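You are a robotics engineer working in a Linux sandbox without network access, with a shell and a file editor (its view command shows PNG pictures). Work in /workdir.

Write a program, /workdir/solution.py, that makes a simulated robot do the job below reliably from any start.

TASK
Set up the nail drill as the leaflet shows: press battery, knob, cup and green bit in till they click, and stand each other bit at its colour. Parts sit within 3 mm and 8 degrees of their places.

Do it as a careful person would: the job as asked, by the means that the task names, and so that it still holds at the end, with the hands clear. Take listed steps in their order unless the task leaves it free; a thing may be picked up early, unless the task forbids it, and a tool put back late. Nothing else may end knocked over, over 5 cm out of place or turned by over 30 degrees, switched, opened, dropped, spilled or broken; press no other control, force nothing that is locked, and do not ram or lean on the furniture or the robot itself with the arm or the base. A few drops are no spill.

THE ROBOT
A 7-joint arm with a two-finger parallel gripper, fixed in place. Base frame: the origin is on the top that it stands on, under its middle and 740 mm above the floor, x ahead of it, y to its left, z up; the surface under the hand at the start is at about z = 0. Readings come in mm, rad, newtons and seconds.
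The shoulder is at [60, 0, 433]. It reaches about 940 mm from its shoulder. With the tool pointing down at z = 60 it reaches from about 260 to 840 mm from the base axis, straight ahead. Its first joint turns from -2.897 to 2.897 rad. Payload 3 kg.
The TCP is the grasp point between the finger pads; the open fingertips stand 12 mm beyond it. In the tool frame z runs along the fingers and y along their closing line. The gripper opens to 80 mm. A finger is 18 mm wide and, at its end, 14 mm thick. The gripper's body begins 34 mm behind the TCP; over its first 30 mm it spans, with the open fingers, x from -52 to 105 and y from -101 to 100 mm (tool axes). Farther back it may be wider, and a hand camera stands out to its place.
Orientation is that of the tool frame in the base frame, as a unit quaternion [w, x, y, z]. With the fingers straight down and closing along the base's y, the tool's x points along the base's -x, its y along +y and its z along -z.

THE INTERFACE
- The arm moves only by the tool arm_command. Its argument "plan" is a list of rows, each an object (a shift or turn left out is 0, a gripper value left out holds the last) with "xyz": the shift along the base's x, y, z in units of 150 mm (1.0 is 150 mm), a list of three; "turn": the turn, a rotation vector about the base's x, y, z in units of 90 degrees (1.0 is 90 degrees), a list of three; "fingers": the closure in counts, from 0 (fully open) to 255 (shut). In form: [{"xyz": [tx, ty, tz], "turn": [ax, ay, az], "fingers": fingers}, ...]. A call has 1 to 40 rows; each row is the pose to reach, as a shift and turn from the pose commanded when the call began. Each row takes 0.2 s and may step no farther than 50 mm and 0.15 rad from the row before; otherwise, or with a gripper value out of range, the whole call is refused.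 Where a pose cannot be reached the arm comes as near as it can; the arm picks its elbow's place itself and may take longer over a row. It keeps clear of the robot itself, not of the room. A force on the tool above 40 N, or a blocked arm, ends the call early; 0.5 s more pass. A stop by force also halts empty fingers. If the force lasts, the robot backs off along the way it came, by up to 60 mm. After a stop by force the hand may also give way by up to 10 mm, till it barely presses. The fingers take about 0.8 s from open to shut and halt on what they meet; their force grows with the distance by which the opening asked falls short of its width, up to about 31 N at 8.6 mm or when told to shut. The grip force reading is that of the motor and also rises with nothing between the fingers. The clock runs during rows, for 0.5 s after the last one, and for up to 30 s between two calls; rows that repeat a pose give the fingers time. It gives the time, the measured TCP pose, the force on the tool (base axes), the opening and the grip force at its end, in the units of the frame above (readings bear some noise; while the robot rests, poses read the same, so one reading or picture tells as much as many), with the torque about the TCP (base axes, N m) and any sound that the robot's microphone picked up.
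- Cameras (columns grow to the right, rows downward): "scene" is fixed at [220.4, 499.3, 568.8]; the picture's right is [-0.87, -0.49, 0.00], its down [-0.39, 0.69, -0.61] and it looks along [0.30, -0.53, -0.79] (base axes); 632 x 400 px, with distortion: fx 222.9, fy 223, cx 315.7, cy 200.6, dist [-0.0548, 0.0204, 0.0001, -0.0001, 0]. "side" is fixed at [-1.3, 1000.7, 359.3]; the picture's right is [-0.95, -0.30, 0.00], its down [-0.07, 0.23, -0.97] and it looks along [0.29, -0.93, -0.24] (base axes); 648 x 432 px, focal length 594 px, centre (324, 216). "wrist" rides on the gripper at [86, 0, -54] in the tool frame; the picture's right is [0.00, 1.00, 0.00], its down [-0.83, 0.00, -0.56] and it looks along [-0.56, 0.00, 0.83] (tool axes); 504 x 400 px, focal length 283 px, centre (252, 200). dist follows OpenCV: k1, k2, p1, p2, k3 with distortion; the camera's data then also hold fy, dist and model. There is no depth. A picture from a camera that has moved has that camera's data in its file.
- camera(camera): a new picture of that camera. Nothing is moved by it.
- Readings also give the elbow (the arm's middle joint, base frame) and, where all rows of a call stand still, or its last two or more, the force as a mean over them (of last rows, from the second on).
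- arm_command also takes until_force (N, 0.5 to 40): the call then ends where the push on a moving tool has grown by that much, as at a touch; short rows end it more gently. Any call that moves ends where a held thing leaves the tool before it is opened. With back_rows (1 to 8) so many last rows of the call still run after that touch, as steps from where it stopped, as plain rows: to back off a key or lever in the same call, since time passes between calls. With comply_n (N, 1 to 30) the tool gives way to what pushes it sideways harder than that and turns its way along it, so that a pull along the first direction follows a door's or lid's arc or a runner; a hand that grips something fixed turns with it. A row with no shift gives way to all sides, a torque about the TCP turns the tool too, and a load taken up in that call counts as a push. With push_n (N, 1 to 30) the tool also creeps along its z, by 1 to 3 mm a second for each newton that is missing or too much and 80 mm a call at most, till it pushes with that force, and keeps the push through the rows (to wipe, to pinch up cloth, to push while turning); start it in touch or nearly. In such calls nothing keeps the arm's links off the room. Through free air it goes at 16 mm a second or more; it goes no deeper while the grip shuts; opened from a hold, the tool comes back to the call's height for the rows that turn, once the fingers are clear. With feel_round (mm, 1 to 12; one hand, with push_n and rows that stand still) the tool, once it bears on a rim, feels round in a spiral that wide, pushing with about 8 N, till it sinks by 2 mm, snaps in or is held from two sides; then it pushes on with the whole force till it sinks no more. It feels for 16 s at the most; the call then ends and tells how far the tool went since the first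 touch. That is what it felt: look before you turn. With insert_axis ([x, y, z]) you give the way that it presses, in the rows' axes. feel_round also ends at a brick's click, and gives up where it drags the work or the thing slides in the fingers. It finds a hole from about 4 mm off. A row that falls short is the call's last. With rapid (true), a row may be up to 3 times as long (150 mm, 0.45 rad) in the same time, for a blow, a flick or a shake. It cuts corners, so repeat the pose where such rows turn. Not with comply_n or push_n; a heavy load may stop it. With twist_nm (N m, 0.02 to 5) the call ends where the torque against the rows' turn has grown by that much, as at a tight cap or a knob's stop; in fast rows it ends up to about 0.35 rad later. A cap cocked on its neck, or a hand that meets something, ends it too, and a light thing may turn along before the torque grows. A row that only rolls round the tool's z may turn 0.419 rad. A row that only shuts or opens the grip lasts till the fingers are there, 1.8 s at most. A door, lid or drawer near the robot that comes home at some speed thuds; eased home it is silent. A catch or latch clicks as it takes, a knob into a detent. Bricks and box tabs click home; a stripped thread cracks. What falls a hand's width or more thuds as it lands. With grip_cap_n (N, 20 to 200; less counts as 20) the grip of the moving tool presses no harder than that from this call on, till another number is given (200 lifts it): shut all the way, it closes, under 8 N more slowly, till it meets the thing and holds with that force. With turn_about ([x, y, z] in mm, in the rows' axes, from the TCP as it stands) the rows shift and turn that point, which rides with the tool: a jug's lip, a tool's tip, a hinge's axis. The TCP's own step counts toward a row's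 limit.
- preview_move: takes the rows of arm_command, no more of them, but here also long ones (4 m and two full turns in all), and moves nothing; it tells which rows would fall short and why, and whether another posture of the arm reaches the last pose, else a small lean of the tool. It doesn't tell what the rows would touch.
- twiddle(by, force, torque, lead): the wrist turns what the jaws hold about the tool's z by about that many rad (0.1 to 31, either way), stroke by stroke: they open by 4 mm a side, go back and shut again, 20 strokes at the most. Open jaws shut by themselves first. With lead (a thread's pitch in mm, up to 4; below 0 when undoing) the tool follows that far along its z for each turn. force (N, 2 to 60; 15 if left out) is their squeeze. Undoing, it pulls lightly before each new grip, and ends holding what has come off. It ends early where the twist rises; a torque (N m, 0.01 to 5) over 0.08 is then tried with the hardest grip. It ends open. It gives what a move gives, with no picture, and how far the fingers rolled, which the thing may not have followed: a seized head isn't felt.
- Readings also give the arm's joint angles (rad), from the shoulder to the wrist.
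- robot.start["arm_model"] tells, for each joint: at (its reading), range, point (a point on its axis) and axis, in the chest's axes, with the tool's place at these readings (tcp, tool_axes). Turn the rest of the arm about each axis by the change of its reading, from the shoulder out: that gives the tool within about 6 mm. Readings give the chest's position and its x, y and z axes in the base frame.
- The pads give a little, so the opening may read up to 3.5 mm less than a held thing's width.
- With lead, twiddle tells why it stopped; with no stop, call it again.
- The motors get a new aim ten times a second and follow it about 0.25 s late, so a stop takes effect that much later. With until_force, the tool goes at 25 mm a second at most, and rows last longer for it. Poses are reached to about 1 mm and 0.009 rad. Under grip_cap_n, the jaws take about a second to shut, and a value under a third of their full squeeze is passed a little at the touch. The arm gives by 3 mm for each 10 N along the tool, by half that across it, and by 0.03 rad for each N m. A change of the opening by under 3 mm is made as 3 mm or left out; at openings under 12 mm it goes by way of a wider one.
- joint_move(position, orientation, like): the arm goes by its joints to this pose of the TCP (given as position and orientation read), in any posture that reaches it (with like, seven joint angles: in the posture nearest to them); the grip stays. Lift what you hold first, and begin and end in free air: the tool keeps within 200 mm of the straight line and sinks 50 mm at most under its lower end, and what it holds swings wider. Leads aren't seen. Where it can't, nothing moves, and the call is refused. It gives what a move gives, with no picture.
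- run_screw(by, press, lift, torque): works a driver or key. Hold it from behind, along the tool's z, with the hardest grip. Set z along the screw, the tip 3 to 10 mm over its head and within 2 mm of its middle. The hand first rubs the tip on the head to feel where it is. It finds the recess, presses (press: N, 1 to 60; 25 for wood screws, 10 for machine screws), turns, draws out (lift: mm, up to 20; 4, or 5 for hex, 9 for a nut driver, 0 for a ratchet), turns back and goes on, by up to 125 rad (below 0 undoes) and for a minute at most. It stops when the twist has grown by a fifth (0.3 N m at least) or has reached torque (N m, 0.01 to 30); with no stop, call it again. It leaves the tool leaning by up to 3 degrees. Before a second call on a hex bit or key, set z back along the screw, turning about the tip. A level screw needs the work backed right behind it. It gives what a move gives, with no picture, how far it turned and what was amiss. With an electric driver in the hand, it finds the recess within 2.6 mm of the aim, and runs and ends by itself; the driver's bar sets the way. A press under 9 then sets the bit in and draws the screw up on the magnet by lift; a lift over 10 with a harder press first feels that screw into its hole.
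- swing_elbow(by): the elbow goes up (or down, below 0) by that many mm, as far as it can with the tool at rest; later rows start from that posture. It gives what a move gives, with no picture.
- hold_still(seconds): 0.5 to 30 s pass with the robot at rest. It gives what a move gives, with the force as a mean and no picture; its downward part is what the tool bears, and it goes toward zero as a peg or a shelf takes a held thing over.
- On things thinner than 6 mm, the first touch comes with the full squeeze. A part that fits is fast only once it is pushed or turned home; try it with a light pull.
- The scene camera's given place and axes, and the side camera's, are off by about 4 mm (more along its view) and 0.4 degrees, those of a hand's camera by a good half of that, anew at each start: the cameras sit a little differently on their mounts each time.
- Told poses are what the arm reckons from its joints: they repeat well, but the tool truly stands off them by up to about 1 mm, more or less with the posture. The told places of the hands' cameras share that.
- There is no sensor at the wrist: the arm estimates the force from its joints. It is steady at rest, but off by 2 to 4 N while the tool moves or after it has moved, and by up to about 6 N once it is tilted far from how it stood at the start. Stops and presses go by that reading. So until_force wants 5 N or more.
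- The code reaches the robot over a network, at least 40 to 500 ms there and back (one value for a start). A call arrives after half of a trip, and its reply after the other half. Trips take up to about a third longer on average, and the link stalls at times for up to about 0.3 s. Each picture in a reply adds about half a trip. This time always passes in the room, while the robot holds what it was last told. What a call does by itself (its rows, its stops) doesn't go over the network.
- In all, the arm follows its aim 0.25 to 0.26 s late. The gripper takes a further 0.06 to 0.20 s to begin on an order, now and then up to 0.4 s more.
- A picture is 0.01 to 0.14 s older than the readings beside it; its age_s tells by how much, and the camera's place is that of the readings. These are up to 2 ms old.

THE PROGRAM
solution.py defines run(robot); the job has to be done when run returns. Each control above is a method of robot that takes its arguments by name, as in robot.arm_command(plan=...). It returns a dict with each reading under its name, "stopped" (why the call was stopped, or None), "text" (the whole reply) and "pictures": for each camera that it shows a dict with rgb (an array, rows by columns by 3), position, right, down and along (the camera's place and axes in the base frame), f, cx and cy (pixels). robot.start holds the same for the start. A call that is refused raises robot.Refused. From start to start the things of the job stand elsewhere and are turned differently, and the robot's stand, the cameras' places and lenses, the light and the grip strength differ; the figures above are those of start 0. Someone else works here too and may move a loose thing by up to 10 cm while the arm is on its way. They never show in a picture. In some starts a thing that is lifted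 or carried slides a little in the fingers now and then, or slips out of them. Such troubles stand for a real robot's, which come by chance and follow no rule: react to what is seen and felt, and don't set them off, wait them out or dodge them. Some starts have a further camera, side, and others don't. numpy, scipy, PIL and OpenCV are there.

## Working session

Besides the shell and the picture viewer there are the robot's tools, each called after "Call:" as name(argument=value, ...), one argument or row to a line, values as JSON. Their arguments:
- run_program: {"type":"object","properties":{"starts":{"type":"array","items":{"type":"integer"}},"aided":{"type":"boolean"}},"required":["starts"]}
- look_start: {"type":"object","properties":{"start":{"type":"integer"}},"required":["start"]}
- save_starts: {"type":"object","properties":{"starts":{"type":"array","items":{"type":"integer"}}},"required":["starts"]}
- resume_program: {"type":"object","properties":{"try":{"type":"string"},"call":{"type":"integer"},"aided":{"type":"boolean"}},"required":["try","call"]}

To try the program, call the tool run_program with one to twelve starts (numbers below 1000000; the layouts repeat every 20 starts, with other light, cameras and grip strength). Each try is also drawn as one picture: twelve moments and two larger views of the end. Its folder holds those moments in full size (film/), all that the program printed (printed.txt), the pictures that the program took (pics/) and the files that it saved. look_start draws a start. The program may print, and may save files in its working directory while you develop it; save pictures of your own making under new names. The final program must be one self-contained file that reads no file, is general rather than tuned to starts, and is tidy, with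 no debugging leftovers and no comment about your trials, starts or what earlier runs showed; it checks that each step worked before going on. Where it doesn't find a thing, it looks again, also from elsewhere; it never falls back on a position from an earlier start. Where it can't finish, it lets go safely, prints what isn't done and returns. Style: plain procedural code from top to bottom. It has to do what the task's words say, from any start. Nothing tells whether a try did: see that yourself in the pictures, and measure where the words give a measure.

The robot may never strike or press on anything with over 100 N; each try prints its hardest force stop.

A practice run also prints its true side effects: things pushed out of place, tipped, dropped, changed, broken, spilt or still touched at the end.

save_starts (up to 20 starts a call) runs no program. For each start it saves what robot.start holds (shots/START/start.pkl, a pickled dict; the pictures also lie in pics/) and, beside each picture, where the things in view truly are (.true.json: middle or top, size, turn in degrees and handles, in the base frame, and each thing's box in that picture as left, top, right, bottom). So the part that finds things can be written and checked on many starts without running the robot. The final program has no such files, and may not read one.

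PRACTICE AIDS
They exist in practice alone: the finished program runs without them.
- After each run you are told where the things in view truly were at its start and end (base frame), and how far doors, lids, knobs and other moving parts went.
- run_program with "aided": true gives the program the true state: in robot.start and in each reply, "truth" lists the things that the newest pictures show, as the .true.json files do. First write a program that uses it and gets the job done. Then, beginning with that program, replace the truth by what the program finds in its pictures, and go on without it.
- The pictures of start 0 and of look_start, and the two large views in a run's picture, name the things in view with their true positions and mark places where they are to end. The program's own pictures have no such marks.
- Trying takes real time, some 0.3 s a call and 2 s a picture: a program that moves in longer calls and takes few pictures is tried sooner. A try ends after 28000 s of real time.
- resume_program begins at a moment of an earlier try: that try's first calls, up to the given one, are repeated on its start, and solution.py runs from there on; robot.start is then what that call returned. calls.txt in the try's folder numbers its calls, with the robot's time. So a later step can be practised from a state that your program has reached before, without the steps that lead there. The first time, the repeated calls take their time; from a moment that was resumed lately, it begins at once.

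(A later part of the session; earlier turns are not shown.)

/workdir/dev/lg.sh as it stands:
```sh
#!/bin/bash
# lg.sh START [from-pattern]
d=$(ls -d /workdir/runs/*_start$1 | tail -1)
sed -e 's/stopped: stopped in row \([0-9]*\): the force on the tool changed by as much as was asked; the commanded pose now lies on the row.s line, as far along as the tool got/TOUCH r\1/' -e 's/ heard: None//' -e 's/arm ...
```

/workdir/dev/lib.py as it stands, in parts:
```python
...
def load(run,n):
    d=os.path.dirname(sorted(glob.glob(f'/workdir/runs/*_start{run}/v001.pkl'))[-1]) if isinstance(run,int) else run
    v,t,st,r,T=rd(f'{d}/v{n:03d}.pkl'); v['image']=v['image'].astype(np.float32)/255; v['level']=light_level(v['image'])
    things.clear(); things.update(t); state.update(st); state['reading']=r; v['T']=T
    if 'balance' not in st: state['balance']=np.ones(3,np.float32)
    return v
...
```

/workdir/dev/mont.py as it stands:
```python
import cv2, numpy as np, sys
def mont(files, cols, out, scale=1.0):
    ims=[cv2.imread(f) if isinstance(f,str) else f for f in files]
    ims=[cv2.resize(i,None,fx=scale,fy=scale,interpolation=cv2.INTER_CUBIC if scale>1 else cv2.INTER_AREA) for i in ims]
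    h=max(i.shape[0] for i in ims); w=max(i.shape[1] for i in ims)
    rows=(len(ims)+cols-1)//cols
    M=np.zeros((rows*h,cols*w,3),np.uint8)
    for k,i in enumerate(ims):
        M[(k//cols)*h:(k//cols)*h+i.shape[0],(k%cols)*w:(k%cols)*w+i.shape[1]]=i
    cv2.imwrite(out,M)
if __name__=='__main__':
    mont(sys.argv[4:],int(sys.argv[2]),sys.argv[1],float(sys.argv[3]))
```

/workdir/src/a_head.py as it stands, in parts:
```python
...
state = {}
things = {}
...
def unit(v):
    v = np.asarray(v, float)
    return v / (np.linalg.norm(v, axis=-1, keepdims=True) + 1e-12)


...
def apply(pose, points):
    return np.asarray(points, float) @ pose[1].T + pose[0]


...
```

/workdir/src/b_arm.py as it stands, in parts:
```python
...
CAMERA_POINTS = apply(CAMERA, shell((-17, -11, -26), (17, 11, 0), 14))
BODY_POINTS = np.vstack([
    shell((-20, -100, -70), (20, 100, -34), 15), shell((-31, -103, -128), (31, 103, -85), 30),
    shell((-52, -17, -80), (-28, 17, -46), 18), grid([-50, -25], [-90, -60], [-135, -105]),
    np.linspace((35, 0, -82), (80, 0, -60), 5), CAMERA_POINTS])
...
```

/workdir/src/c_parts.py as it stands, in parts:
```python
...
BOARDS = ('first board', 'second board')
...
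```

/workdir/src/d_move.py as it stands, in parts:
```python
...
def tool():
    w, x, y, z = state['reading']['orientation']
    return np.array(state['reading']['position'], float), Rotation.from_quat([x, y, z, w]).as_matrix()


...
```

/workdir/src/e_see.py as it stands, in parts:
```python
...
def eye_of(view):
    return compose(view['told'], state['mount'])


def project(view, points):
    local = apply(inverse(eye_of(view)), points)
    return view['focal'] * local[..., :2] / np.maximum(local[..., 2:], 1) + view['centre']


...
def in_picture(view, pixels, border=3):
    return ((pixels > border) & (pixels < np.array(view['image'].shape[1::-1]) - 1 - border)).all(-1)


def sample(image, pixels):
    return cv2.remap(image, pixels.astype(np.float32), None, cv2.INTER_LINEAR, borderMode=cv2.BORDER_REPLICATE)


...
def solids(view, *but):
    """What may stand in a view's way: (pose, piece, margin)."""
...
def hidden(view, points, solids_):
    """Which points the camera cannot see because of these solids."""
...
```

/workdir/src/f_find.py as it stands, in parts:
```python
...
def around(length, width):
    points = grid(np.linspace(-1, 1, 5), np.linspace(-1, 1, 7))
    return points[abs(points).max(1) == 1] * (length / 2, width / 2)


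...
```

View /workdir/out/a.png

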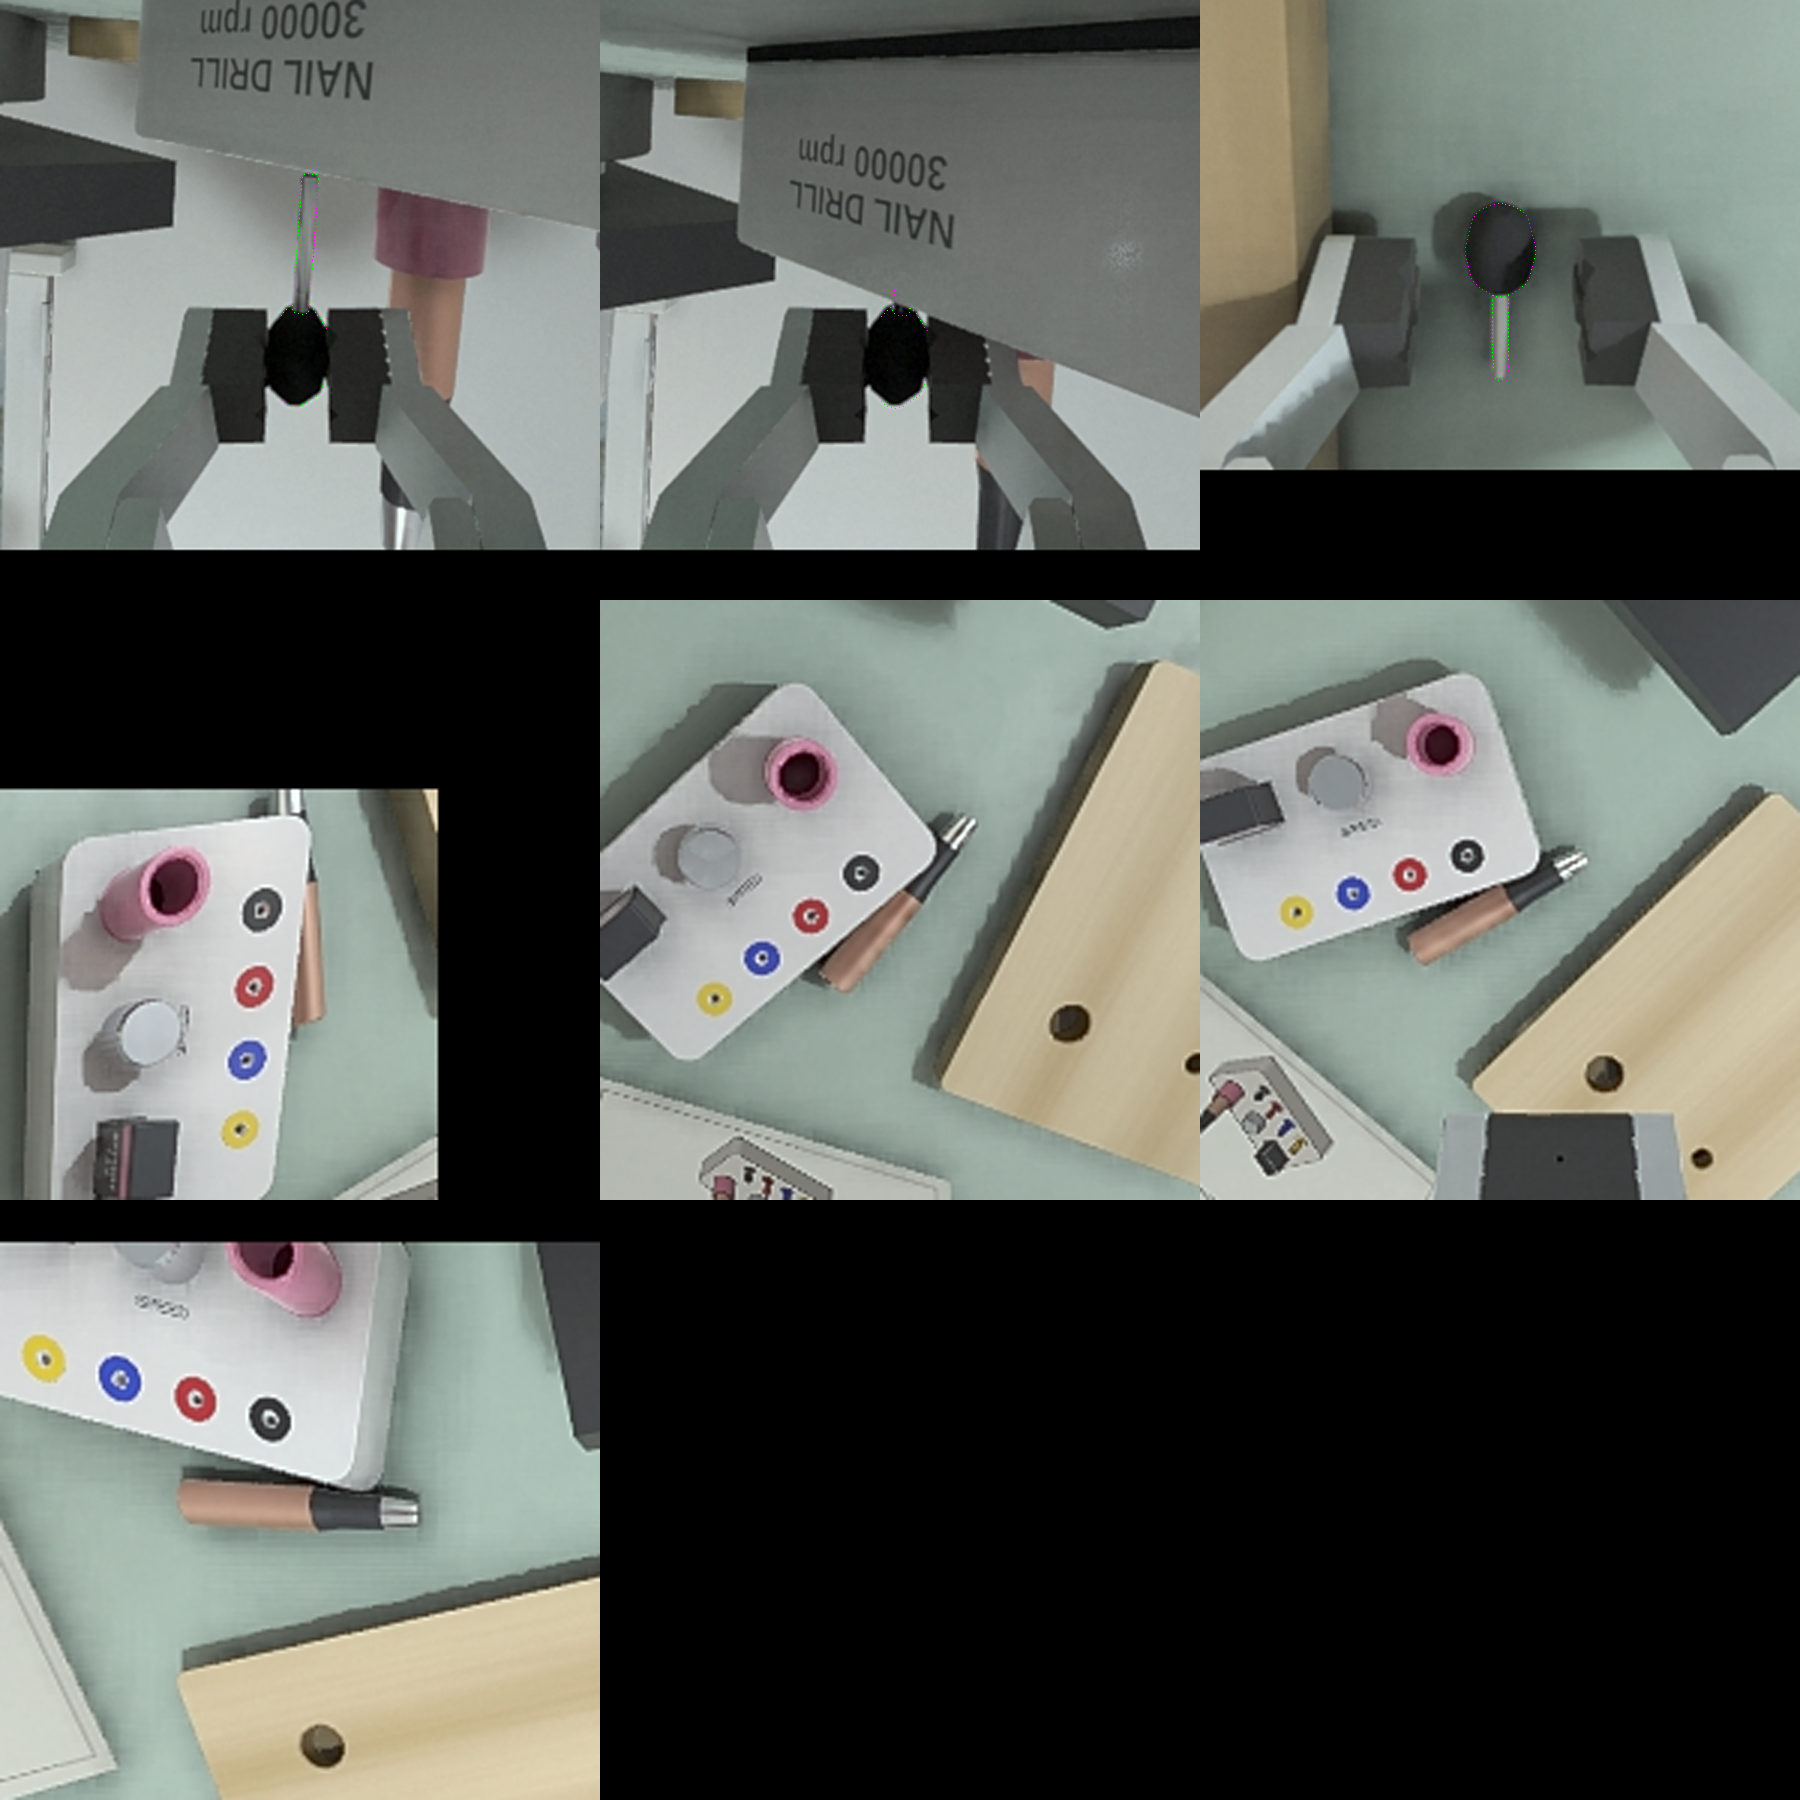

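```bash
cd /workdir; dev/lg.sh 310 "FORCED DROP black" | grep -v "plan_pick.*False\|REFUSED" | head -42 | cut -c1-170; cat > dev/t38.py <<'E'
from lib import *
v=load(310,148); p=tool(); print('cam z',apply(p,CAMERA_POINTS)[:,2].min(), 'body z',apply(p,BODY_POINTS)[:,2].min(),p[0])
# colours of handpiece and wood
for d in sorted(glob.glob('/workdir/runs/029*')+glob.glob('/workdir/runs/032*')+glob.glob('/workdir/runs/022*')):
    H=[];W=[]
    fs=sorted(glob.glob(d+'/v*.pkl'))
    for f in fs[12:140:2]:
        v=load(d,int(f[-7:-4]))
        hsv=cv2.cvtColor(cv2.GaussianBlur(v['image'],(0,0),.8)*state['balance']+np.float32(.004),cv2.COLOR_RGB2HSV)
        if 'handpiece' in things:
            P=apply(things['handpiece'],np.outer(np.linspace(35,55,5),Z)); u=project(v,P)
            side=unit(eye_of(v)[0]-P)
            ok=in_picture(v,u)&~hidden(v,P,solids(v,'handpiece'))&(abs(side@things['handpiece'][1][:,2])<0.85)
            if ok.any(): H+=list(sample(hsv,u[ok][None])[0])
        for b in BOARDS:
            if b in things:
                P=apply(things[b],np.c_[around(140,200),np.zeros(20)]); u=project(v,P); ok=in_picture(v,u)&~hidden(v,P,solids(v,b))
                if ok.any(): W+=list(sample(hsv,u[ok][None])[0])
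    H=np.array(H);W=np.array(W)
    if len(H): print(d[-12:],'hp hue',np.percentile(H[:,0],[15,50,85]).round(),'sat',np.percentile(H[:,1],[15,50,85]),'wood hue',np.percentile(W[:,0],[5,50,85]).round(),'sat',np.percentile(W[:,1],[15,50,85]))
E
python dev/t38.py
```

```text
882s FORCED DROP black
888s pick black RAISED Failed('the black slipped out of the fingers') v 130 call 529
913s survey v136 c546 [50, 15, -20, -55, -90, -125]
930s inspect black v138 c554 cpu5 (True, 'err [0.3 0. -0.8] tilt 83:82')
930s take_stock v138 c554 cpu10 
930s plan_pick black v138 c554 cost 8.6 slant 52 skew -0 at [173.1 -219.9 35.6] open 27 q [-0.9 0.4 -0.1 2.7 -0.4 0.5 -0.1] goal [321.6 -53. 21.6]
930s prepare black v138 c554 
939s refine black v139 c559 [139.5 -203. 20.7] err [-0.1 0.1 -1.3] tilt 82:82
942s refine black v140 c561 [139.2 -203.8 20.8] err [-0.2 -0.3 -1. ] tilt 82:82
944s refine black v141 c563 [139.4 -203.6 21.1] err [-0.1 -0.1 -0.4] tilt 81:82
945s call 565 TOUCH r6 F [0.6, -1.0, 0.5] at [173.1, -219.9, 35.4] gap 27.0
953s grasped grip@[-3.4 0. 9.1] tip@[24. 0. 31.7]
953s measure_hold v142 c570 grip@[-3.4 0.6 9.3] tip@[24.1 1.3 31.7] slant 50.7 side -1.1 gap 11.1 err [-0.2 -0.5 -0.3] tilt 81:82
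953s pick black v142 c570 
969s refine dock v143 c578 [367.7 -91.2 39.4] err [0.7 -0.2 -0.6] tilt 0:0
969s measure_hold v143 c578 grip@[-3.3 0. 9.2] tip@[28. 2.4 25.9] slant 62.0 side -3.8 gap 11.1 err [2.3 1.1 -1.2] tilt 12:8
969s SLID from grasped grip@[-3.4 0. 9.1] tip@[24. 0. 31.7]
972s refine dock v144 c580 [367.7 -91.2 39.4] err [0.7 -0.2 -0.6] tilt 0:0
972s measure_hold v144 c580 grip@[-3.3 0.1 9.4] tip@[27.9 2.6 26. ] slant 61.9 side -4.0 gap 11.1 err [1.2 0.3 -0.7] tilt 0:4
973s refine dock v145 c582 [367.7 -91.2 39.4] err [0.7 -0.2 -0.6] tilt 0:0
973s measure_hold v145 c582 grip@[-3.5 0. 9.1] tip@[27.7 2.6 25.9] slant 61.7 side -4.1 gap 11.1 err [1.6 0.4 -1.3] tilt 0:4
976s call 585 TOUCH r5 F [4.6, 0.4, 0.1] at [328.7, -45.8, 75.7] gap 11.1
981s push_in black v145 c588 False left [0.3 0.5 17.4] F [4.2, 0.7, 11.6] 
982s measure_hold v146 c590 grip@[-3.5 0.1 9. ] tip@[27.6 2.6 25.9] slant 61.5 side -4.1 gap 11.1 err [1.7 0.3 -0.5] tilt 0:4
984s call 592 TOUCH r4 F [5.2, -0.7, -0.6] at [327.1, -48.4, 75.8] gap 11.1
988s push_in black v146 c594 False left [0.2 -0.6 17.6] F [4.5, -0.7, 7.7] 
989s measure_hold v147 c596 grip@[-3.4 0.1 9.2] tip@[27.8 2.6 25.9] slant 61.8 side -4.0 gap 11.1 err [1.9 0.2 -1.7] tilt 0:4
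991s call 598 TOUCH r5 F [5.9, -2.6, -1.0] at [329.8, -44.8, 74.7] gap 11.1
1005s call 611 stopped: stopped in row 2: the force on the tool passed its limit at 40 N (the readings are from after the stop); the commanded pose is now the measured on
1007s call 613 stopped: stopped in row 2: the force on the tool passed its limit at 40 N (the readings are from after the stop); the commanded pose is now the measured on
1010s call 616 stopped: stopped in row 1: the force on the tool passed its limit at 40 N (the readings are from after the stop); the commanded pose is now the measured on
1012s call 618 stopped: stopped in row 2: the force on the tool passed its limit at 40 N (the readings are from after the stop); the commanded pose is now the measured on
1016s push_in black v147 c620 True left [0.9 -0.5 1.9] F [2.4, -6.5, 16.1] 
1016s offset_from_seat black v148 c621 1.8939626708422495 err [-1.4 -0.9 -1.6] tilt 0:1
1022s offset_from_seat black v149 c625 0.2016785146766793 err [-1.4 -0.9 -0.6] tilt 0:0
1022s place black v149 c625 cpu6 
1022s plan_pick red v149 c625 cost 1.1 slant 15 skew -0 at [201. -268.4 49. ] open 24 q [-0.9 0.3 -0.1 2.8 0.2 0.3 -3.2] goal [353.5 -54.5 21.4]
1022s prepare red v149 c625 
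1034s refine red v150 c631 [201.9 -268.5 4.1] err [0.3 -0.1 -1.4] tilt 2:3
1037s refine red v151 c633 [201.9 -268.9 4.5] err [0.3 -0.5 -1. ] tilt 2:3
1039s refine red v152 c635 [201.9 -268.7 4.6] err [0.3 -0.4 -0.9] tilt 2:3
1044s FORCED DROP red
cam z -0.3843868392504177 body z -0.3843868392504177 [331.  -45.4  60.1]
022_start260 hp hue [18. 24. 68.] sat [0.07 0.38 0.56] wood hue [39. 42. 44.] sat [0.24 0.29 0.34]
022_start262 hp hue [17. 22. 25.] sat [0.26 0.39 0.57] wood hue [40. 42. 44.] sat [0.25 0.29 0.34]
022_start263 hp hue [20. 24. 28.] sat [0.22 0.45 0.56] wood hue [38. 41. 43.] sat [0.26 0.31 0.36]
022_start264 hp hue [24. 25. 30.] sat [0.17 0.53 0.58] wood hue [39. 43. 44.] sat [0.24 0.29 0.35]
022_start267 hp hue [21. 23. 25.] sat [0.38 0.42 0.56] wood hue [37. 41. 43.] sat [0.26 0.31 0.36]
022_start269 hp hue [20. 22. 25.] sat [0.36 0.39 0.57] wood hue [40. 43. 44.] sat [0.23 0.29 0.34]
022_start271 hp hue [21. 23. 31.] sat [0.2  0.4  0.57] wood hue [38. 42. 44.] sat [0.25 0.29 0.34]
022_start272 hp hue [21. 24. 26.] sat [0.38 0.49 0.58] wood hue [41. 44. 46.] sat [0.24 0.3  0.34]
022_start273 hp hue [19. 22. 25.] sat [0.32 0.4  0.56] wood hue [40. 43. 45.] sat [0.24 0.3  0.34]
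022_start275 hp hue [16. 22. 24.] sat [0.21 0.49 0.58] wood hue [36. 39. 41.] sat [0.28 0.34 0.39]
022_start276 hp hue [17. 22. 24.] sat [0.34 0.39 0.58] wood hue [38. 41. 44.] sat [0.23 0.3  0.36]
022_start278 hp hue [20. 23. 29.] sat [0.1  0.38 0.56] wood hue [36. 40. 41.] sat [0.27 0.31 0.36]
029_start280 hp hue [19. 22. 27.] sat [0.36 0.39 0.55] wood hue [39. 43. 44.] sat [0.24 0.28 0.33]
029_start281 hp hue [16. 21. 26.] sat [0.33 0.45 0.62] wood hue [36. 39. 41.] sat [0.3  0.34 0.38]
029_start284 hp hue [ 15.  17. 189.] sat [0.09 0.38 0.39] wood hue [37. 41. 43.] sat [0.24 0.3  0.35]
029_start285 hp hue [21. 23. 25.] sat [0.37 0.4  0.57] wood hue [40. 42. 43.] sat [0.25 0.3  0.35]
029_start288 hp hue [20. 23. 61.] sat [0.06 0.41 0.58] wood hue [37. 40. 41.] sat [0.27 0.31 0.36]
029_start294 hp hue [19. 23. 25.] sat [0.12 0.4  0.57] wood hue [38. 42. 43.] sat [0.26 0.3  0.35]
029_start296 hp hue [18. 22. 28.] sat [0.2  0.41 0.58] wood hue [38. 41. 43.] sat [0.24 0.29 0.35]
029_start315 hp hue [21. 24. 25.] sat [0.27 0.48 0.59] wood hue [38. 41. 43.] sat [0.26 0.31 0.37]
032_start302 hp hue [22. 24. 27.] sat [0.26 0.49 0.57] wood hue [40. 42. 43.] sat [0.25 0.28 0.35]
032_start304 hp hue [23. 24. 25.] sat [0.31 0.53 0.58] wood hue [39. 43. 44.] sat [0.25 0.29 0.35]
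032_start306 hp hue [22. 24. 44.] sat [0.15 0.46 0.58] wood hue [39. 43. 44.] sat [0.24 0.29 0.35]
032_start310 hp hue [21. 24. 25.] sat [0.22 0.53 0.58] wood hue [39. 42. 44.] sat [0.25 0.3  0.35]
```

```bash
cd /workdir; ls; wc -l src/*.py; cat dev/build.sh; cat src/a_head.py src/b_arm.py
```

```text
__pycache__
dev
out
pics
runs
shots
solution.py
src
start0
   72 src/a_head.py
  178 src/b_arm.py
  120 src/c_parts.py
  149 src/d_move.py
  225 src/e_see.py
  199 src/f_find.py
  222 src/g_look.py
  216 src/h_plan.py
  305 src/i_job.py
 1686 total
#!/bin/bash
cd /workdir
if [ "$1" = final ]; then cat src/*.py > solution.py; else cat src/*.py dev/x_debug.py > solution.py; fi
python -m py_compile solution.py && wc -l solution.py
"""Set up the nail drill: battery, knob, cup, handpiece, green bit, then the other bits.

Lengths are in mm. A pose is a pair (position, rotation matrix) in the base frame.
"""
import cv2
import numpy as np
from scipy.spatial import ConvexHull
from scipy.spatial.transform import Rotation

X, Y, Z = np.eye(3)

# What the program knows at the moment: the robot, its last readings and the things found.
state = {}
things = {}
dice = np.random.default_rng(0)


class Failed(Exception):
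    """A step did not work."""


# ---------------------------------------------------------------- geometry

def unit(v):
    v = np.asarray(v, float)
    return v / (np.linalg.norm(v, axis=-1, keepdims=True) + 1e-12)


def turn(vector):
    return Rotation.from_rotvec(vector).as_matrix()


def turn_between(start, end):
    return Rotation.from_matrix(end @ start.T).as_rotvec()


def heading(angle):
    return np.stack([np.cos(angle), np.sin(angle), 0 * angle], -1)


def frame(z, x=X):
    """The rotation with this z axis whose x axis is nearest to x."""
    z = unit(z)
    if abs(unit(x) @ z) > 0.9999:
        x = np.roll(z, 1)
    x = unit(x - z * (x @ z))
    return np.stack([x, np.cross(z, x), z], 1)


def angle_between(a, b):
    return np.degrees(np.arccos(np.clip(unit(a) @ unit(b), -1, 1)))


def compose(a, b):
    return a[0] + a[1] @ b[0], a[1] @ b[1]


def inverse(pose):
    return -pose[1].T @ pose[0], pose[1].T


def apply(pose, points):
    return np.asarray(points, float) @ pose[1].T + pose[0]


def shifted(pose, shift):
    return pose[0] + shift, pose[1]


def grid(*axes):
    return np.stack(np.meshgrid(*axes, indexing='ij'), -1).reshape(-1, len(axes))


# ---------------------------------------------------------------- the arm and its room

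SHOULDER = np.array([60.0, 0, 433])
JOINT_AXES = (2, 1, 2, 1, 2, 1, 2)
JOINT_STEPS = np.array([[0, 0, 0], [0, 0, 0], [0, 0, 316], [82.5, 0, 0], [-82.5, 0, 384],
                        [0, 0, 0], [-88, 0, 207]])
JOINT_LOW = np.array([-2.86, -1.72, -2.86, 0.11, -2.86, -0.57, -3.64])
JOINT_HIGH = np.array([2.86, 1.72, 2.86, 3.03, 2.86, 3.12, 2.07])
# Balls (x, y, z, radius) that cover the links, in the frame of the joint that carries them.
LINK_BALLS = {
    2: [(0, 0, -80, 65), (82, 45, 0, 65)],
    3: [(0, -45, 0, 65), (-80, 0, 90, 65)],
    4: [(0, 0, -220, 65), (0, 50, -165, 52), (0, 80, -115, 42), (0, 85, -65, 45), (0, 65, 0, 62)],
    5: [(0, 0, 0, 56), (-45, 0, 0, 56), (-88, 0, -40, 52), (-88, 0, 5, 52), (-88, 0, 45, 50)]}
SHOULDER_BALLS = [(0, 80, 0), (0, -80, 0), (0, 0, 0), (0, 0, -120), (0, 0, -200)]
CAMERA = (np.array([86.0, 0, -54]), frame([-0.5614, 0, 0.8275], Y))
TIP = 12.0


def block(pose, size, rounded=False):
    """An obstacle: a box, or a cylinder along its z."""
    return pose[0], pose[1], np.asarray(size, float) / 2, rounded


def upright(x, y, z, yaw=0.0):
    return np.array([x, y, z], float), turn(Z * yaw)


TABLE = block(upright(0, 0, -500), (4000, 4000, 1000))
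LOW_AIR = block(upright(0, 0, -440), (4000, 4000, 1000))
# The robot's plate and its pole, then its pedestal and its fixed links.
STAND = [block(upright(-25, 42, 85), (346, 346, 30)), block(upright(-165, 165, 600), (90, 90, 1000), True),
         block(upright(0, 0, 35), (280, 280, 70), True), block(upright(0, 0, 160), (200, 190, 120)),
         block(upright(60, 0, 300), (160, 160, 400), True), block(upright(60, 0, 433), (250, 250, 130), True)]


def shell(low, high, step):
    """Points on the faces of a box."""
    points = grid(*[np.linspace(a, b, int(np.ceil((b - a) / step)) + 1) for a, b in zip(low, high)])
    return points[((points == low) | (points == high)).any(1)]


FINGER_POINTS = np.vstack([shell((-9, 0, -5), (9, 14, TIP), 6)] + [grid([-10, 0, 10], [y - 10, y], [z])
                                                                   for y, z in ((18, -11), (23, -17), (27, -23), (27, -29))])
CAMERA_POINTS = apply(CAMERA, shell((-17, -11, -26), (17, 11, 0), 14))
BODY_POINTS = np.vstack([
    shell((-20, -100, -70), (20, 100, -34), 15), shell((-31, -103, -128), (31, 103, -85), 30),
    shell((-52, -17, -80), (-28, 17, -46), 18), grid([-50, -25], [-90, -60], [-135, -105]),
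    np.linspace((35, 0, -82), (80, 0, -60), 5), CAMERA_POINTS])


def finger_points(opening):
    finger = FINGER_POINTS + Y * opening / 2
    return np.vstack([finger, finger * (1, -1, 1)])


def distance_to(obstacle, points):
    centre, rotation, half, rounded = obstacle
    local = abs((points - centre) @ rotation)
    if rounded:
        local, half = np.stack([np.hypot(local[..., 0], local[..., 1]), local[..., 2]], -1), half[1:]
    local = local - half
    return np.sqrt((np.maximum(local, 0) ** 2).sum(-1)) + np.minimum(local.max(-1), 0)


def clearance(points, margins, obstacles):
    """For each set of points (sets by points by 3), the least spare distance to the obstacles, 40 at most."""
    spare = np.full(len(points), 40.0)
    middle = (points.max(1) + points.min(1)) / 2
    reach = np.linalg.norm(points.max(1) - middle, axis=1) + np.max(margins) + 40
    for obstacle in obstacles:
        near = np.flatnonzero((spare > -3) & (distance_to(obstacle, middle) < reach))
        if len(near):
            spare[near] = np.minimum(spare[near], (distance_to(obstacle, points[near]) - margins).min(1))
    return spare


def spin(axis, angles):
    """Rotations about the y (1) or z (2) axis."""
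    i, j = (axis + 1) % 3, (axis + 2) % 3
    rotation = np.zeros(np.shape(angles) + (3, 3))
    rotation[..., axis, axis] = 1
    rotation[..., i, i] = rotation[..., j, j] = np.cos(angles)
    rotation[..., j, i] = np.sin(angles)
    rotation[..., i, j] = -np.sin(angles)
    return rotation


def link_frames(joints):
    """The frames of the seven joints for many postures; the last one is the tool's."""
    position, rotation, frames = np.tile(SHOULDER, (len(joints), 1)), np.eye(3), []
    for k in range(7):
        position = position + rotation @ JOINT_STEPS[k]
        rotation = rotation @ spin(JOINT_AXES[k], joints[:, k])
        frames.append((position, rotation))
    return frames


def carried(frames, points):
    return frames[0][:, None] + np.asarray(points, float) @ frames[1].transpose(0, 2, 1)


def hand_clearance(poses, opening, obstacles):
    """For each pose, how far the hand stays from the obstacles; the robot wants its camera well off its column."""
    column = [each for each in obstacles if each is STAND[4]]
    return np.min([clearance(carried(poses, finger_points(opening)), 0.8, obstacles),
                   clearance(carried(poses, BODY_POINTS), 4, obstacles),
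                   clearance(carried(poses, CAMERA_POINTS), 20, column)], 0)


def arm_clearance(joints, obstacles):
    """For each posture, how far the links stay from the obstacles; of the robot itself, the shoulder counts."""
    frames = link_frames(joints)
    others = [each for each in obstacles if not any(each is own for own in STAND[2:])]
    shoulder = carried(frames[0], SHOULDER_BALLS)
    spare = np.full(len(joints), 40.0)
    for link, balls in LINK_BALLS.items():
        centres, radii = carried(frames[link], np.array(balls)[:, :3]), np.array(balls)[:, 3]
        spare = np.minimum(spare, clearance(centres, radii + 8, others))
        if link >= 4 and len(others) < len(obstacles):
            apart = np.linalg.norm(centres[:, None] - shoulder[:, :, None], axis=-1) - radii
            spare = np.minimum(spare, apart.min((1, 2)) - 75)
    return spare


def postures(pose, rolls=np.arange(-3.6, 2.05, 0.04)):
    """All postures that reach a pose, for these angles of the last joint."""
    hand = pose[1] @ spin(2, -rolls)
    span = pose[0] - hand @ JOINT_STEPS[6] - SHOULDER
    upper, lower = np.hypot(82.5, 316), np.hypot(82.5, 384)
    with np.errstate(invalid='ignore'):
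        elbow = np.arccos(((span ** 2).sum(1) - upper ** 2 - lower ** 2) / (2 * upper * lower))
        elbow += np.arctan2(82.5, 316) + np.arctan2(82.5, 384)
        forearm = spin(1, -elbow) @ np.array([82.5, 0, 316]) + JOINT_STEPS[4]
        seen = np.einsum('nij,ni->nj', hand, span)
        spread = np.arccos(forearm[:, 2] / np.hypot(seen[:, 0], seen[:, 2]))
    found = []
    for side in (1, -1):
        wrist = (np.arctan2(-seen[:, 0], seen[:, 2]) + side * spread + 1) % (2 * np.pi) - 1
        local = np.einsum('nij,nj->ni', spin(1, wrist), seen) * np.sign(forearm[:, :1])
        twist = np.arctan2(-local[:, 1], local[:, 0])
        top = hand @ spin(1, -wrist) @ spin(2, -twist) @ spin(1, -elbow)
        for lean in (1, -1):
            found.append(np.stack([np.arctan2(lean * top[:, 1, 2], lean * top[:, 0, 2]),
                                   lean * np.arccos(np.clip(top[:, 2, 2], -1, 1)),
                                   np.arctan2(lean * top[:, 2, 1], -lean * top[:, 2, 0]),
                                   elbow, twist, wrist, rolls], 1))
    found = np.vstack(found)
    return found[((found > JOINT_LOW) & (found < JOINT_HIGH)).all(1)]


def limit_room(joints):
    return np.minimum(joints - JOINT_LOW, JOINT_HIGH - joints).min(-1)


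def strain(joints):
    """How awkward postures are: near the joints' limits, or with the arm twisted."""
    room = np.minimum(joints - JOINT_LOW, JOINT_HIGH - joints)
    return ((np.maximum(0.3 - room, 0) / 0.15) ** 2).sum(-1) + 0.5 * joints[..., 2] ** 2 + 0.15 * joints[..., 4] ** 2


def follow(joints, pose):
    """The posture that the arm comes to on a straight way to a pose, or None where it cannot."""
    joints = np.array(joints, float)
    for _ in range(40):
        frames = link_frames(joints[None])
        position, rotation = frames[6][0][0], frames[6][1][0]
        error = np.r_[(pose[0] - position) / 300, turn_between(rotation, pose[1])]
        if np.linalg.norm(error) < 1e-3:
            return joints
        axes = np.array([r[0][:, k] for (_, r), k in zip(frames, JOINT_AXES)])
        arms = position - np.array([p[0] for p, _ in frames])
        room = np.clip(np.minimum(joints - JOINT_LOW, JOINT_HIGH - joints) / 0.2, 0.02, 1)
        jacobian = np.hstack([np.cross(axes, arms) / 300, axes]).T * room
        step = room * (jacobian.T @ np.linalg.solve(jacobian @ jacobian.T + 1e-5 * np.eye(6), error))
        joints = np.clip(joints + step * min(1, 0.15 / abs(step).max()), JOINT_LOW + 0.01, JOINT_HIGH - 0.01)
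    return None
```

```bash
cd /workdir; cat src/c_parts.py src/d_move.py
```

```text
# ---------------------------------------------------------------- the things and their shapes

def piece(colour, points):
    """A convex piece of a thing: its colour, its corners, the planes that bound it and a ball that holds it."""
    hull = ConvexHull(points)
    middle = (hull.min_bound + hull.max_bound) / 2
    return dict(colour=colour, corners=hull.points[hull.vertices], planes=np.unique(hull.equations.round(4), axis=0),
                middle=middle, radius=np.linalg.norm(hull.points - middle, axis=1).max())


def lathe(colour, *outline, at=(0, 0)):
    """A round piece from its outline of (z, radius) pairs."""
    circle = heading(np.linspace(0, 2 * np.pi, 32, endpoint=False))
    return piece(colour, np.vstack([circle * radius + (*at, z) for z, radius in outline]))


def slab(colour, length, width, low, high, corner, at=(0, 0)):
    """A box with rounded upright edges."""
    arcs = heading(np.linspace(0, 2 * np.pi, 24, endpoint=False) + np.pi / 24)
    rim = arcs * corner + np.sign(arcs) * (length / 2 - corner, width / 2 - corner, 0)
    return piece(colour, np.vstack([rim + (*at, low), rim + (*at, high)]))


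def bit(colour, *head):
    return [lathe(colour, *head), lathe('metal', (0, 1.1), (0.6, 1.55), (26, 1.55))]


RINGS = {'yellow': (-48, -36), 'blue': (-16, -36), 'red': (16, -36), 'black': (48, -36)}
BITS = ('green', *RINGS)
BOARDS = ('first board', 'second board')
LEAFLET_UP = np.array([0.5, 0, 0.866])
BOARD = [slab('wood', 170, 240, -20, 0, 5)]

# The first piece of a part is the one it is known by. A part's origin is at the end that goes in, its z runs
# to the other end. The origin of the dock and of a board is in its top, the leaflet's in its lower edge.
SHAPES = {
    'dock': [slab('white', 170, 110, -38, -0.2, 12.5), lathe('pink', (0, 15.5), (0.1, 15.5), at=(56, 22))]
    + [lathe(colour, (0, 8.85), (0.1, 8.85), at=at) for colour, at in RINGS.items()],
    'leaflet': [piece('white', grid([0, 3], [-210, 210], [0, 305]) @ np.array([X, Y, LEAFLET_UP]))],
    'first board': BOARD,
    'second board': BOARD,
    'battery': [slab('black', 34.6, 20.6, 0.3, 57.4, 1)]
    + [piece('pink', grid([-16, 16], [10.3 * side, 10.4 * side], [48.5, 54.5])) for side in (1, -1)],
    'knob': [lathe('grey', (18.1, 13.2), (18.2, 13.2)), lathe('metal', (15.7, 14.9), (18.1, 13.2)),
             lathe('metal', (0, 14.9), (15.7, 14.9))],
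    'cup': [lathe('pink', (12.3, 14.8), (43.8, 14.8)), lathe('pink', (0, 4.2), (1, 5), (12.3, 5)),
            lathe('hollow', (43.8, 10.5), (43.9, 10.5))],
    'handpiece': [lathe('orange', (0, 9), (1, 10), (61.4, 10)), lathe('black', (61.4, 10), (68, 8.5)),
                  lathe('black', (68, 8.5), (93.3, 7.5)), lathe('metal', (93.3, 7.5), (109.7, 5.8))],
    'green': bit('green', (26, 4.9), (38, 4.9), (44, 3.7), (49, 1.2)),
    'black': bit('black', (26, 2.7), (30, 5.6), (35, 6.4), (41, 5.1), (44, 2)),
    'red': bit('red', (26, 3.45), (43.5, 5.2), (47, 2.9)),
    'blue': bit('blue', (26, 6), (30, 6), (48, 2.5)),
    'yellow': bit('yellow', (26, 4.95), (45.6, 4.95))}

# In the leaflet's order. grip: the height on the part to hold it at; seat: where its origin belongs on the dock
# (on the handpiece, for the green bit); depth: how far it goes in there; sunk: how far it goes into a board;
# play: how far beside its way in it may come down and still find it.
PARTS = {
    'battery': dict(grip=48, seat=(-56, 22, -26), depth=26, sunk=0, play=1.5, clicks=True),
    'knob': dict(grip=11, seat=(0, 20, 0), depth=11, sunk=0, play=1.2, clicks=True),
    'cup': dict(grip=33, seat=(56, 22, -12), depth=12, sunk=12, play=1.5, clicks=True),
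    'handpiece': dict(grip=80, seat=(56, 22, 4), depth=28, sunk=16, play=1.5, clicks=False),
    'green': dict(grip=36, seat=(0, 0, 94), depth=16, sunk=15, play=1.2, clicks=True),
    'black': dict(grip=35.5, seat=(*RINGS['black'], -18), depth=18, sunk=15, play=2, clicks=False),
    'red': dict(grip=41, seat=(*RINGS['red'], -18), depth=18, sunk=15, play=2, clicks=False),
    'blue': dict(grip=33, seat=(*RINGS['blue'], -18), depth=18, sunk=15, play=2, clicks=False),
    'yellow': dict(grip=37, seat=(*RINGS['yellow'], -18), depth=18, sunk=15, play=2, clicks=False)}


def corners_of(name):
    return np.vstack([each['corners'] for each in SHAPES[name]])


def size_of(name):
    return np.ptp(corners_of(name), axis=0)


def middle_of(name, pose):
    corners = corners_of(name)
    return apply(pose, (corners.min(0) + corners.max(0)) / 2)


def base_of(name):
    return 'handpiece' if name == 'green' else 'dock'


def seat_of(name):
    return compose(things[base_of(name)], upright(*PARTS[name]['seat']))


def blocks_of(name, pose):
    """The obstacles that a thing makes."""
    if name == 'leaflet':
        return [block(compose(pose, (LEAFLET_UP * 152 + (87, 0, -50), frame(LEAFLET_UP))), (204, 424, 310))]
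    blocks = []
    for each in SHAPES[name]:
        size = np.ptp(each['corners'], axis=0)
        if size.min() > 1:
            rounded = name in PARTS and name != 'battery'
            blocks.append(block((apply(pose, each['middle']), pose[1]), np.maximum(size, (5, 5, 0)), rounded))
    if name == 'dock':
        blocks.append(block(compose(pose, upright(0, 20, 5.5)), (6, 6, 11), True))
    return blocks


def fixed_blocks():
    return [TABLE] + STAND + state['walls']


def loose_blocks(*but):
    poses = [*things.items(), *((name, seat_of(name)) for name in state['doubted'] if base_of(name) in things)]
    return [each for name, pose in poses if name not in but for each in blocks_of(name, pose)]


def obstacles(*but):
    """All that the hand has to keep clear of."""
    return fixed_blocks() + loose_blocks(*but)


# ---------------------------------------------------------------- moving

def tool():
    w, x, y, z = state['reading']['orientation']
    return np.array(state['reading']['position'], float), Rotation.from_quat([x, y, z, w]).as_matrix()


def joints():
    return np.array(state['reading']['joint angles'], float)


def gap():
    return state['reading']['finger_gap']


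def tool_at(posture):
    position, rotation = link_frames(posture[None])[6]
    return position[0], rotation[0]


def note(reply, aim):
    """Keeps a move's readings and the pose that the arm is now told to hold; true if the move ran to its end."""
    state['reading'] = reply
    state['heard'] += str(reply.get('heard') or '')
    fell_short = np.linalg.norm(tool()[0] - aim[0]) > 3 + 0.5 * np.linalg.norm(reply['force'])
    state['aim'] = tool() if reply['stopped'] or fell_short else aim
    if state['held'] and gap() < 2:
        name, state['held'], state['lost'] = state['held'], None, True
        raise Failed(f'the {name} slipped out of the fingers')
    return not reply['stopped']


def glide(pose, step=10.0, **options):
    """Moves the tool straight to a pose, by this many mm a row."""
    position, rotation = state['aim']
    shift, twist = pose[0] - position, turn_between(rotation, pose[1])
    count = min(int(max(np.linalg.norm(shift) / step, np.linalg.norm(twist) / 0.1)) + 1, 40)
    rows = [{'xyz': (shift * share / 150).tolist(), 'turn': (twist * share / (np.pi / 2)).tolist()}
            for share in np.linspace(0, 1, count + 1)[1:]]
    return note(state['robot'].arm_command(plan=rows, **options), pose)


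def feel_to(pose, step=5.0, force=8):
    """Moves the tool straight to a pose, with care; it has to arrive."""
    glide(pose, step, until_force=force)
    if np.linalg.norm(tool()[0] - pose[0]) > 2.5:
        raise Failed('the hand was held up on its way')


def backed(pose, distance):
    return shifted(pose, -pose[1][:, 2] * distance)


def set_fingers(opening):
    closure = int(np.clip(255 * (1 - opening / 80), 0, 255))
    note(state['robot'].arm_command(plan=[{'fingers': closure}] * 3), state['aim'])


def spare_room(postures_, blocks):
    """For each posture, how far the arm, the hand and what it holds stay from the obstacles."""
    poses = link_frames(postures_)[6]
    spare = np.minimum(hand_clearance(poses, gap(), blocks), arm_clearance(postures_, blocks))
    if state['held']:
        half = size_of(state['held']) * (0.5, 0.5, 1)
        points = apply(state['hold'], shell(-half * (1, 1, 0), half, 12))
        spare = np.minimum(spare, clearance(carried(poses, points), 0, blocks))
    return spare


def easy_postures(pose):
    """The postures for a pose that keep well off the joints' limits, and off those that the arm did not get to."""
    found = postures(pose)
    for missed in state['missed']:
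        found = found[abs(found - missed).max(1) > 0.35]
    return found[limit_room(found) > 0.1]


def between(start, end, step):
    return np.linspace(start, end, int(abs(end - start).max() / step) + 2)[1:]


def is_clear(start, end, room):
    """Whether the straight way by the joints stays high and off all things, but near the ends of the whole journey."""
    path, (ends, groups) = between(start, end, 0.025), room
    tips = link_frames(path)[6][0]
    apart = tips[:, None] - ends
    if (tips[:, 2] < np.minimum(110, (ends[:, 2] - 5 + np.linalg.norm(apart[..., :2], axis=2)).min(1))).any():
        return False
    for blocks, margin, spares in groups:
        needed = np.minimum(margin, (spares - 2 + margin / 200 * np.linalg.norm(apart, axis=2)).min(1))
        if not all((spare_room(path[k::4], blocks) > needed[k::4]).all() for k in range(min(4, len(path)))):
            return False
    return True


def climb(posture, room):
    """Postures that lead up from one by short clear steps, each to where there is most room."""
    found, blocks = [posture], obstacles()
    for count in range(12):
        steps = found[-1] + dice.normal(0, 0.04 + 0.015 * count, (150, 7))
        steps = np.clip(steps, JOINT_LOW + 0.06, JOINT_HIGH - 0.06)
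        heights = np.minimum(link_frames(steps)[6][0][:, 2], 380)
        ranks = np.argsort(3 * strain(steps) - 2 * spare_room(steps, blocks) - heights)
        found.append(next((step for step in steps[ranks[:12]] if is_clear(found[-1], step, room)), found[-1]))
    return found


def find_way(start, goal, margin):
    """Postures between which the arm goes straight from one posture to another; None if it finds no way."""
    ends = np.array([start, goal])
    groups = (loose_blocks(), margin), (fixed_blocks(), margin / 2)
    room = link_frames(ends)[6][0], [(blocks, width, spare_room(ends, blocks)) for blocks, width in groups]
    if is_clear(start, goal, room):
        return [start, goal]
    up, down = climb(start, room), climb(goal, room)[::-1]
    for spread in np.linspace(0, 1, 80):
        middle = (up[-1] + down[0]) / 2
        folded = np.array([middle[0] + middle[2], -0.3, 0, 2.5, 0, 1, middle[6]])
        middle += (folded - middle) * dice.uniform(0, spread) + dice.normal(0, 0.3 * spread, 7)
        middle = np.clip(middle, JOINT_LOW + 0.1, JOINT_HIGH - 0.1)
        if is_clear(up[-1], middle, room) and is_clear(middle, down[0], room):
            way, rest = [start], up[1:] + [middle] + down
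            while rest:
                last = next((k for k in range(len(rest) - 1, 0, -1) if is_clear(way[-1], rest[k], room)), 0)
                way, rest = way + [rest[last]], rest[last + 1:]
            return way
    return None


def travel(goal):
    """Takes the arm to a posture by a clear way; false if it finds none."""
    for margin in (39, 39, 28, 18):
        way = find_way(joints(), goal, margin)
        if way and all(swing(posture) for a, b in zip(way, way[1:]) for posture in between(a, b, 1.0)):
            return True
    return False


def swing(posture, halvings=3):
    """Moves straight by the joints; a move that is refused is made in halves."""
    pose = tool_at(posture)
    x, y, z, w = Rotation.from_matrix(pose[1]).as_quat()
    try:
        reply = state['robot'].joint_move(position=pose[0].tolist(), orientation=[w, x, y, z], like=posture.tolist())
    except state['robot'].Refused:
        return halvings > 0 and swing((joints() + posture) / 2, halvings - 1) and swing(posture, halvings - 1)
    return note(reply, pose)
```

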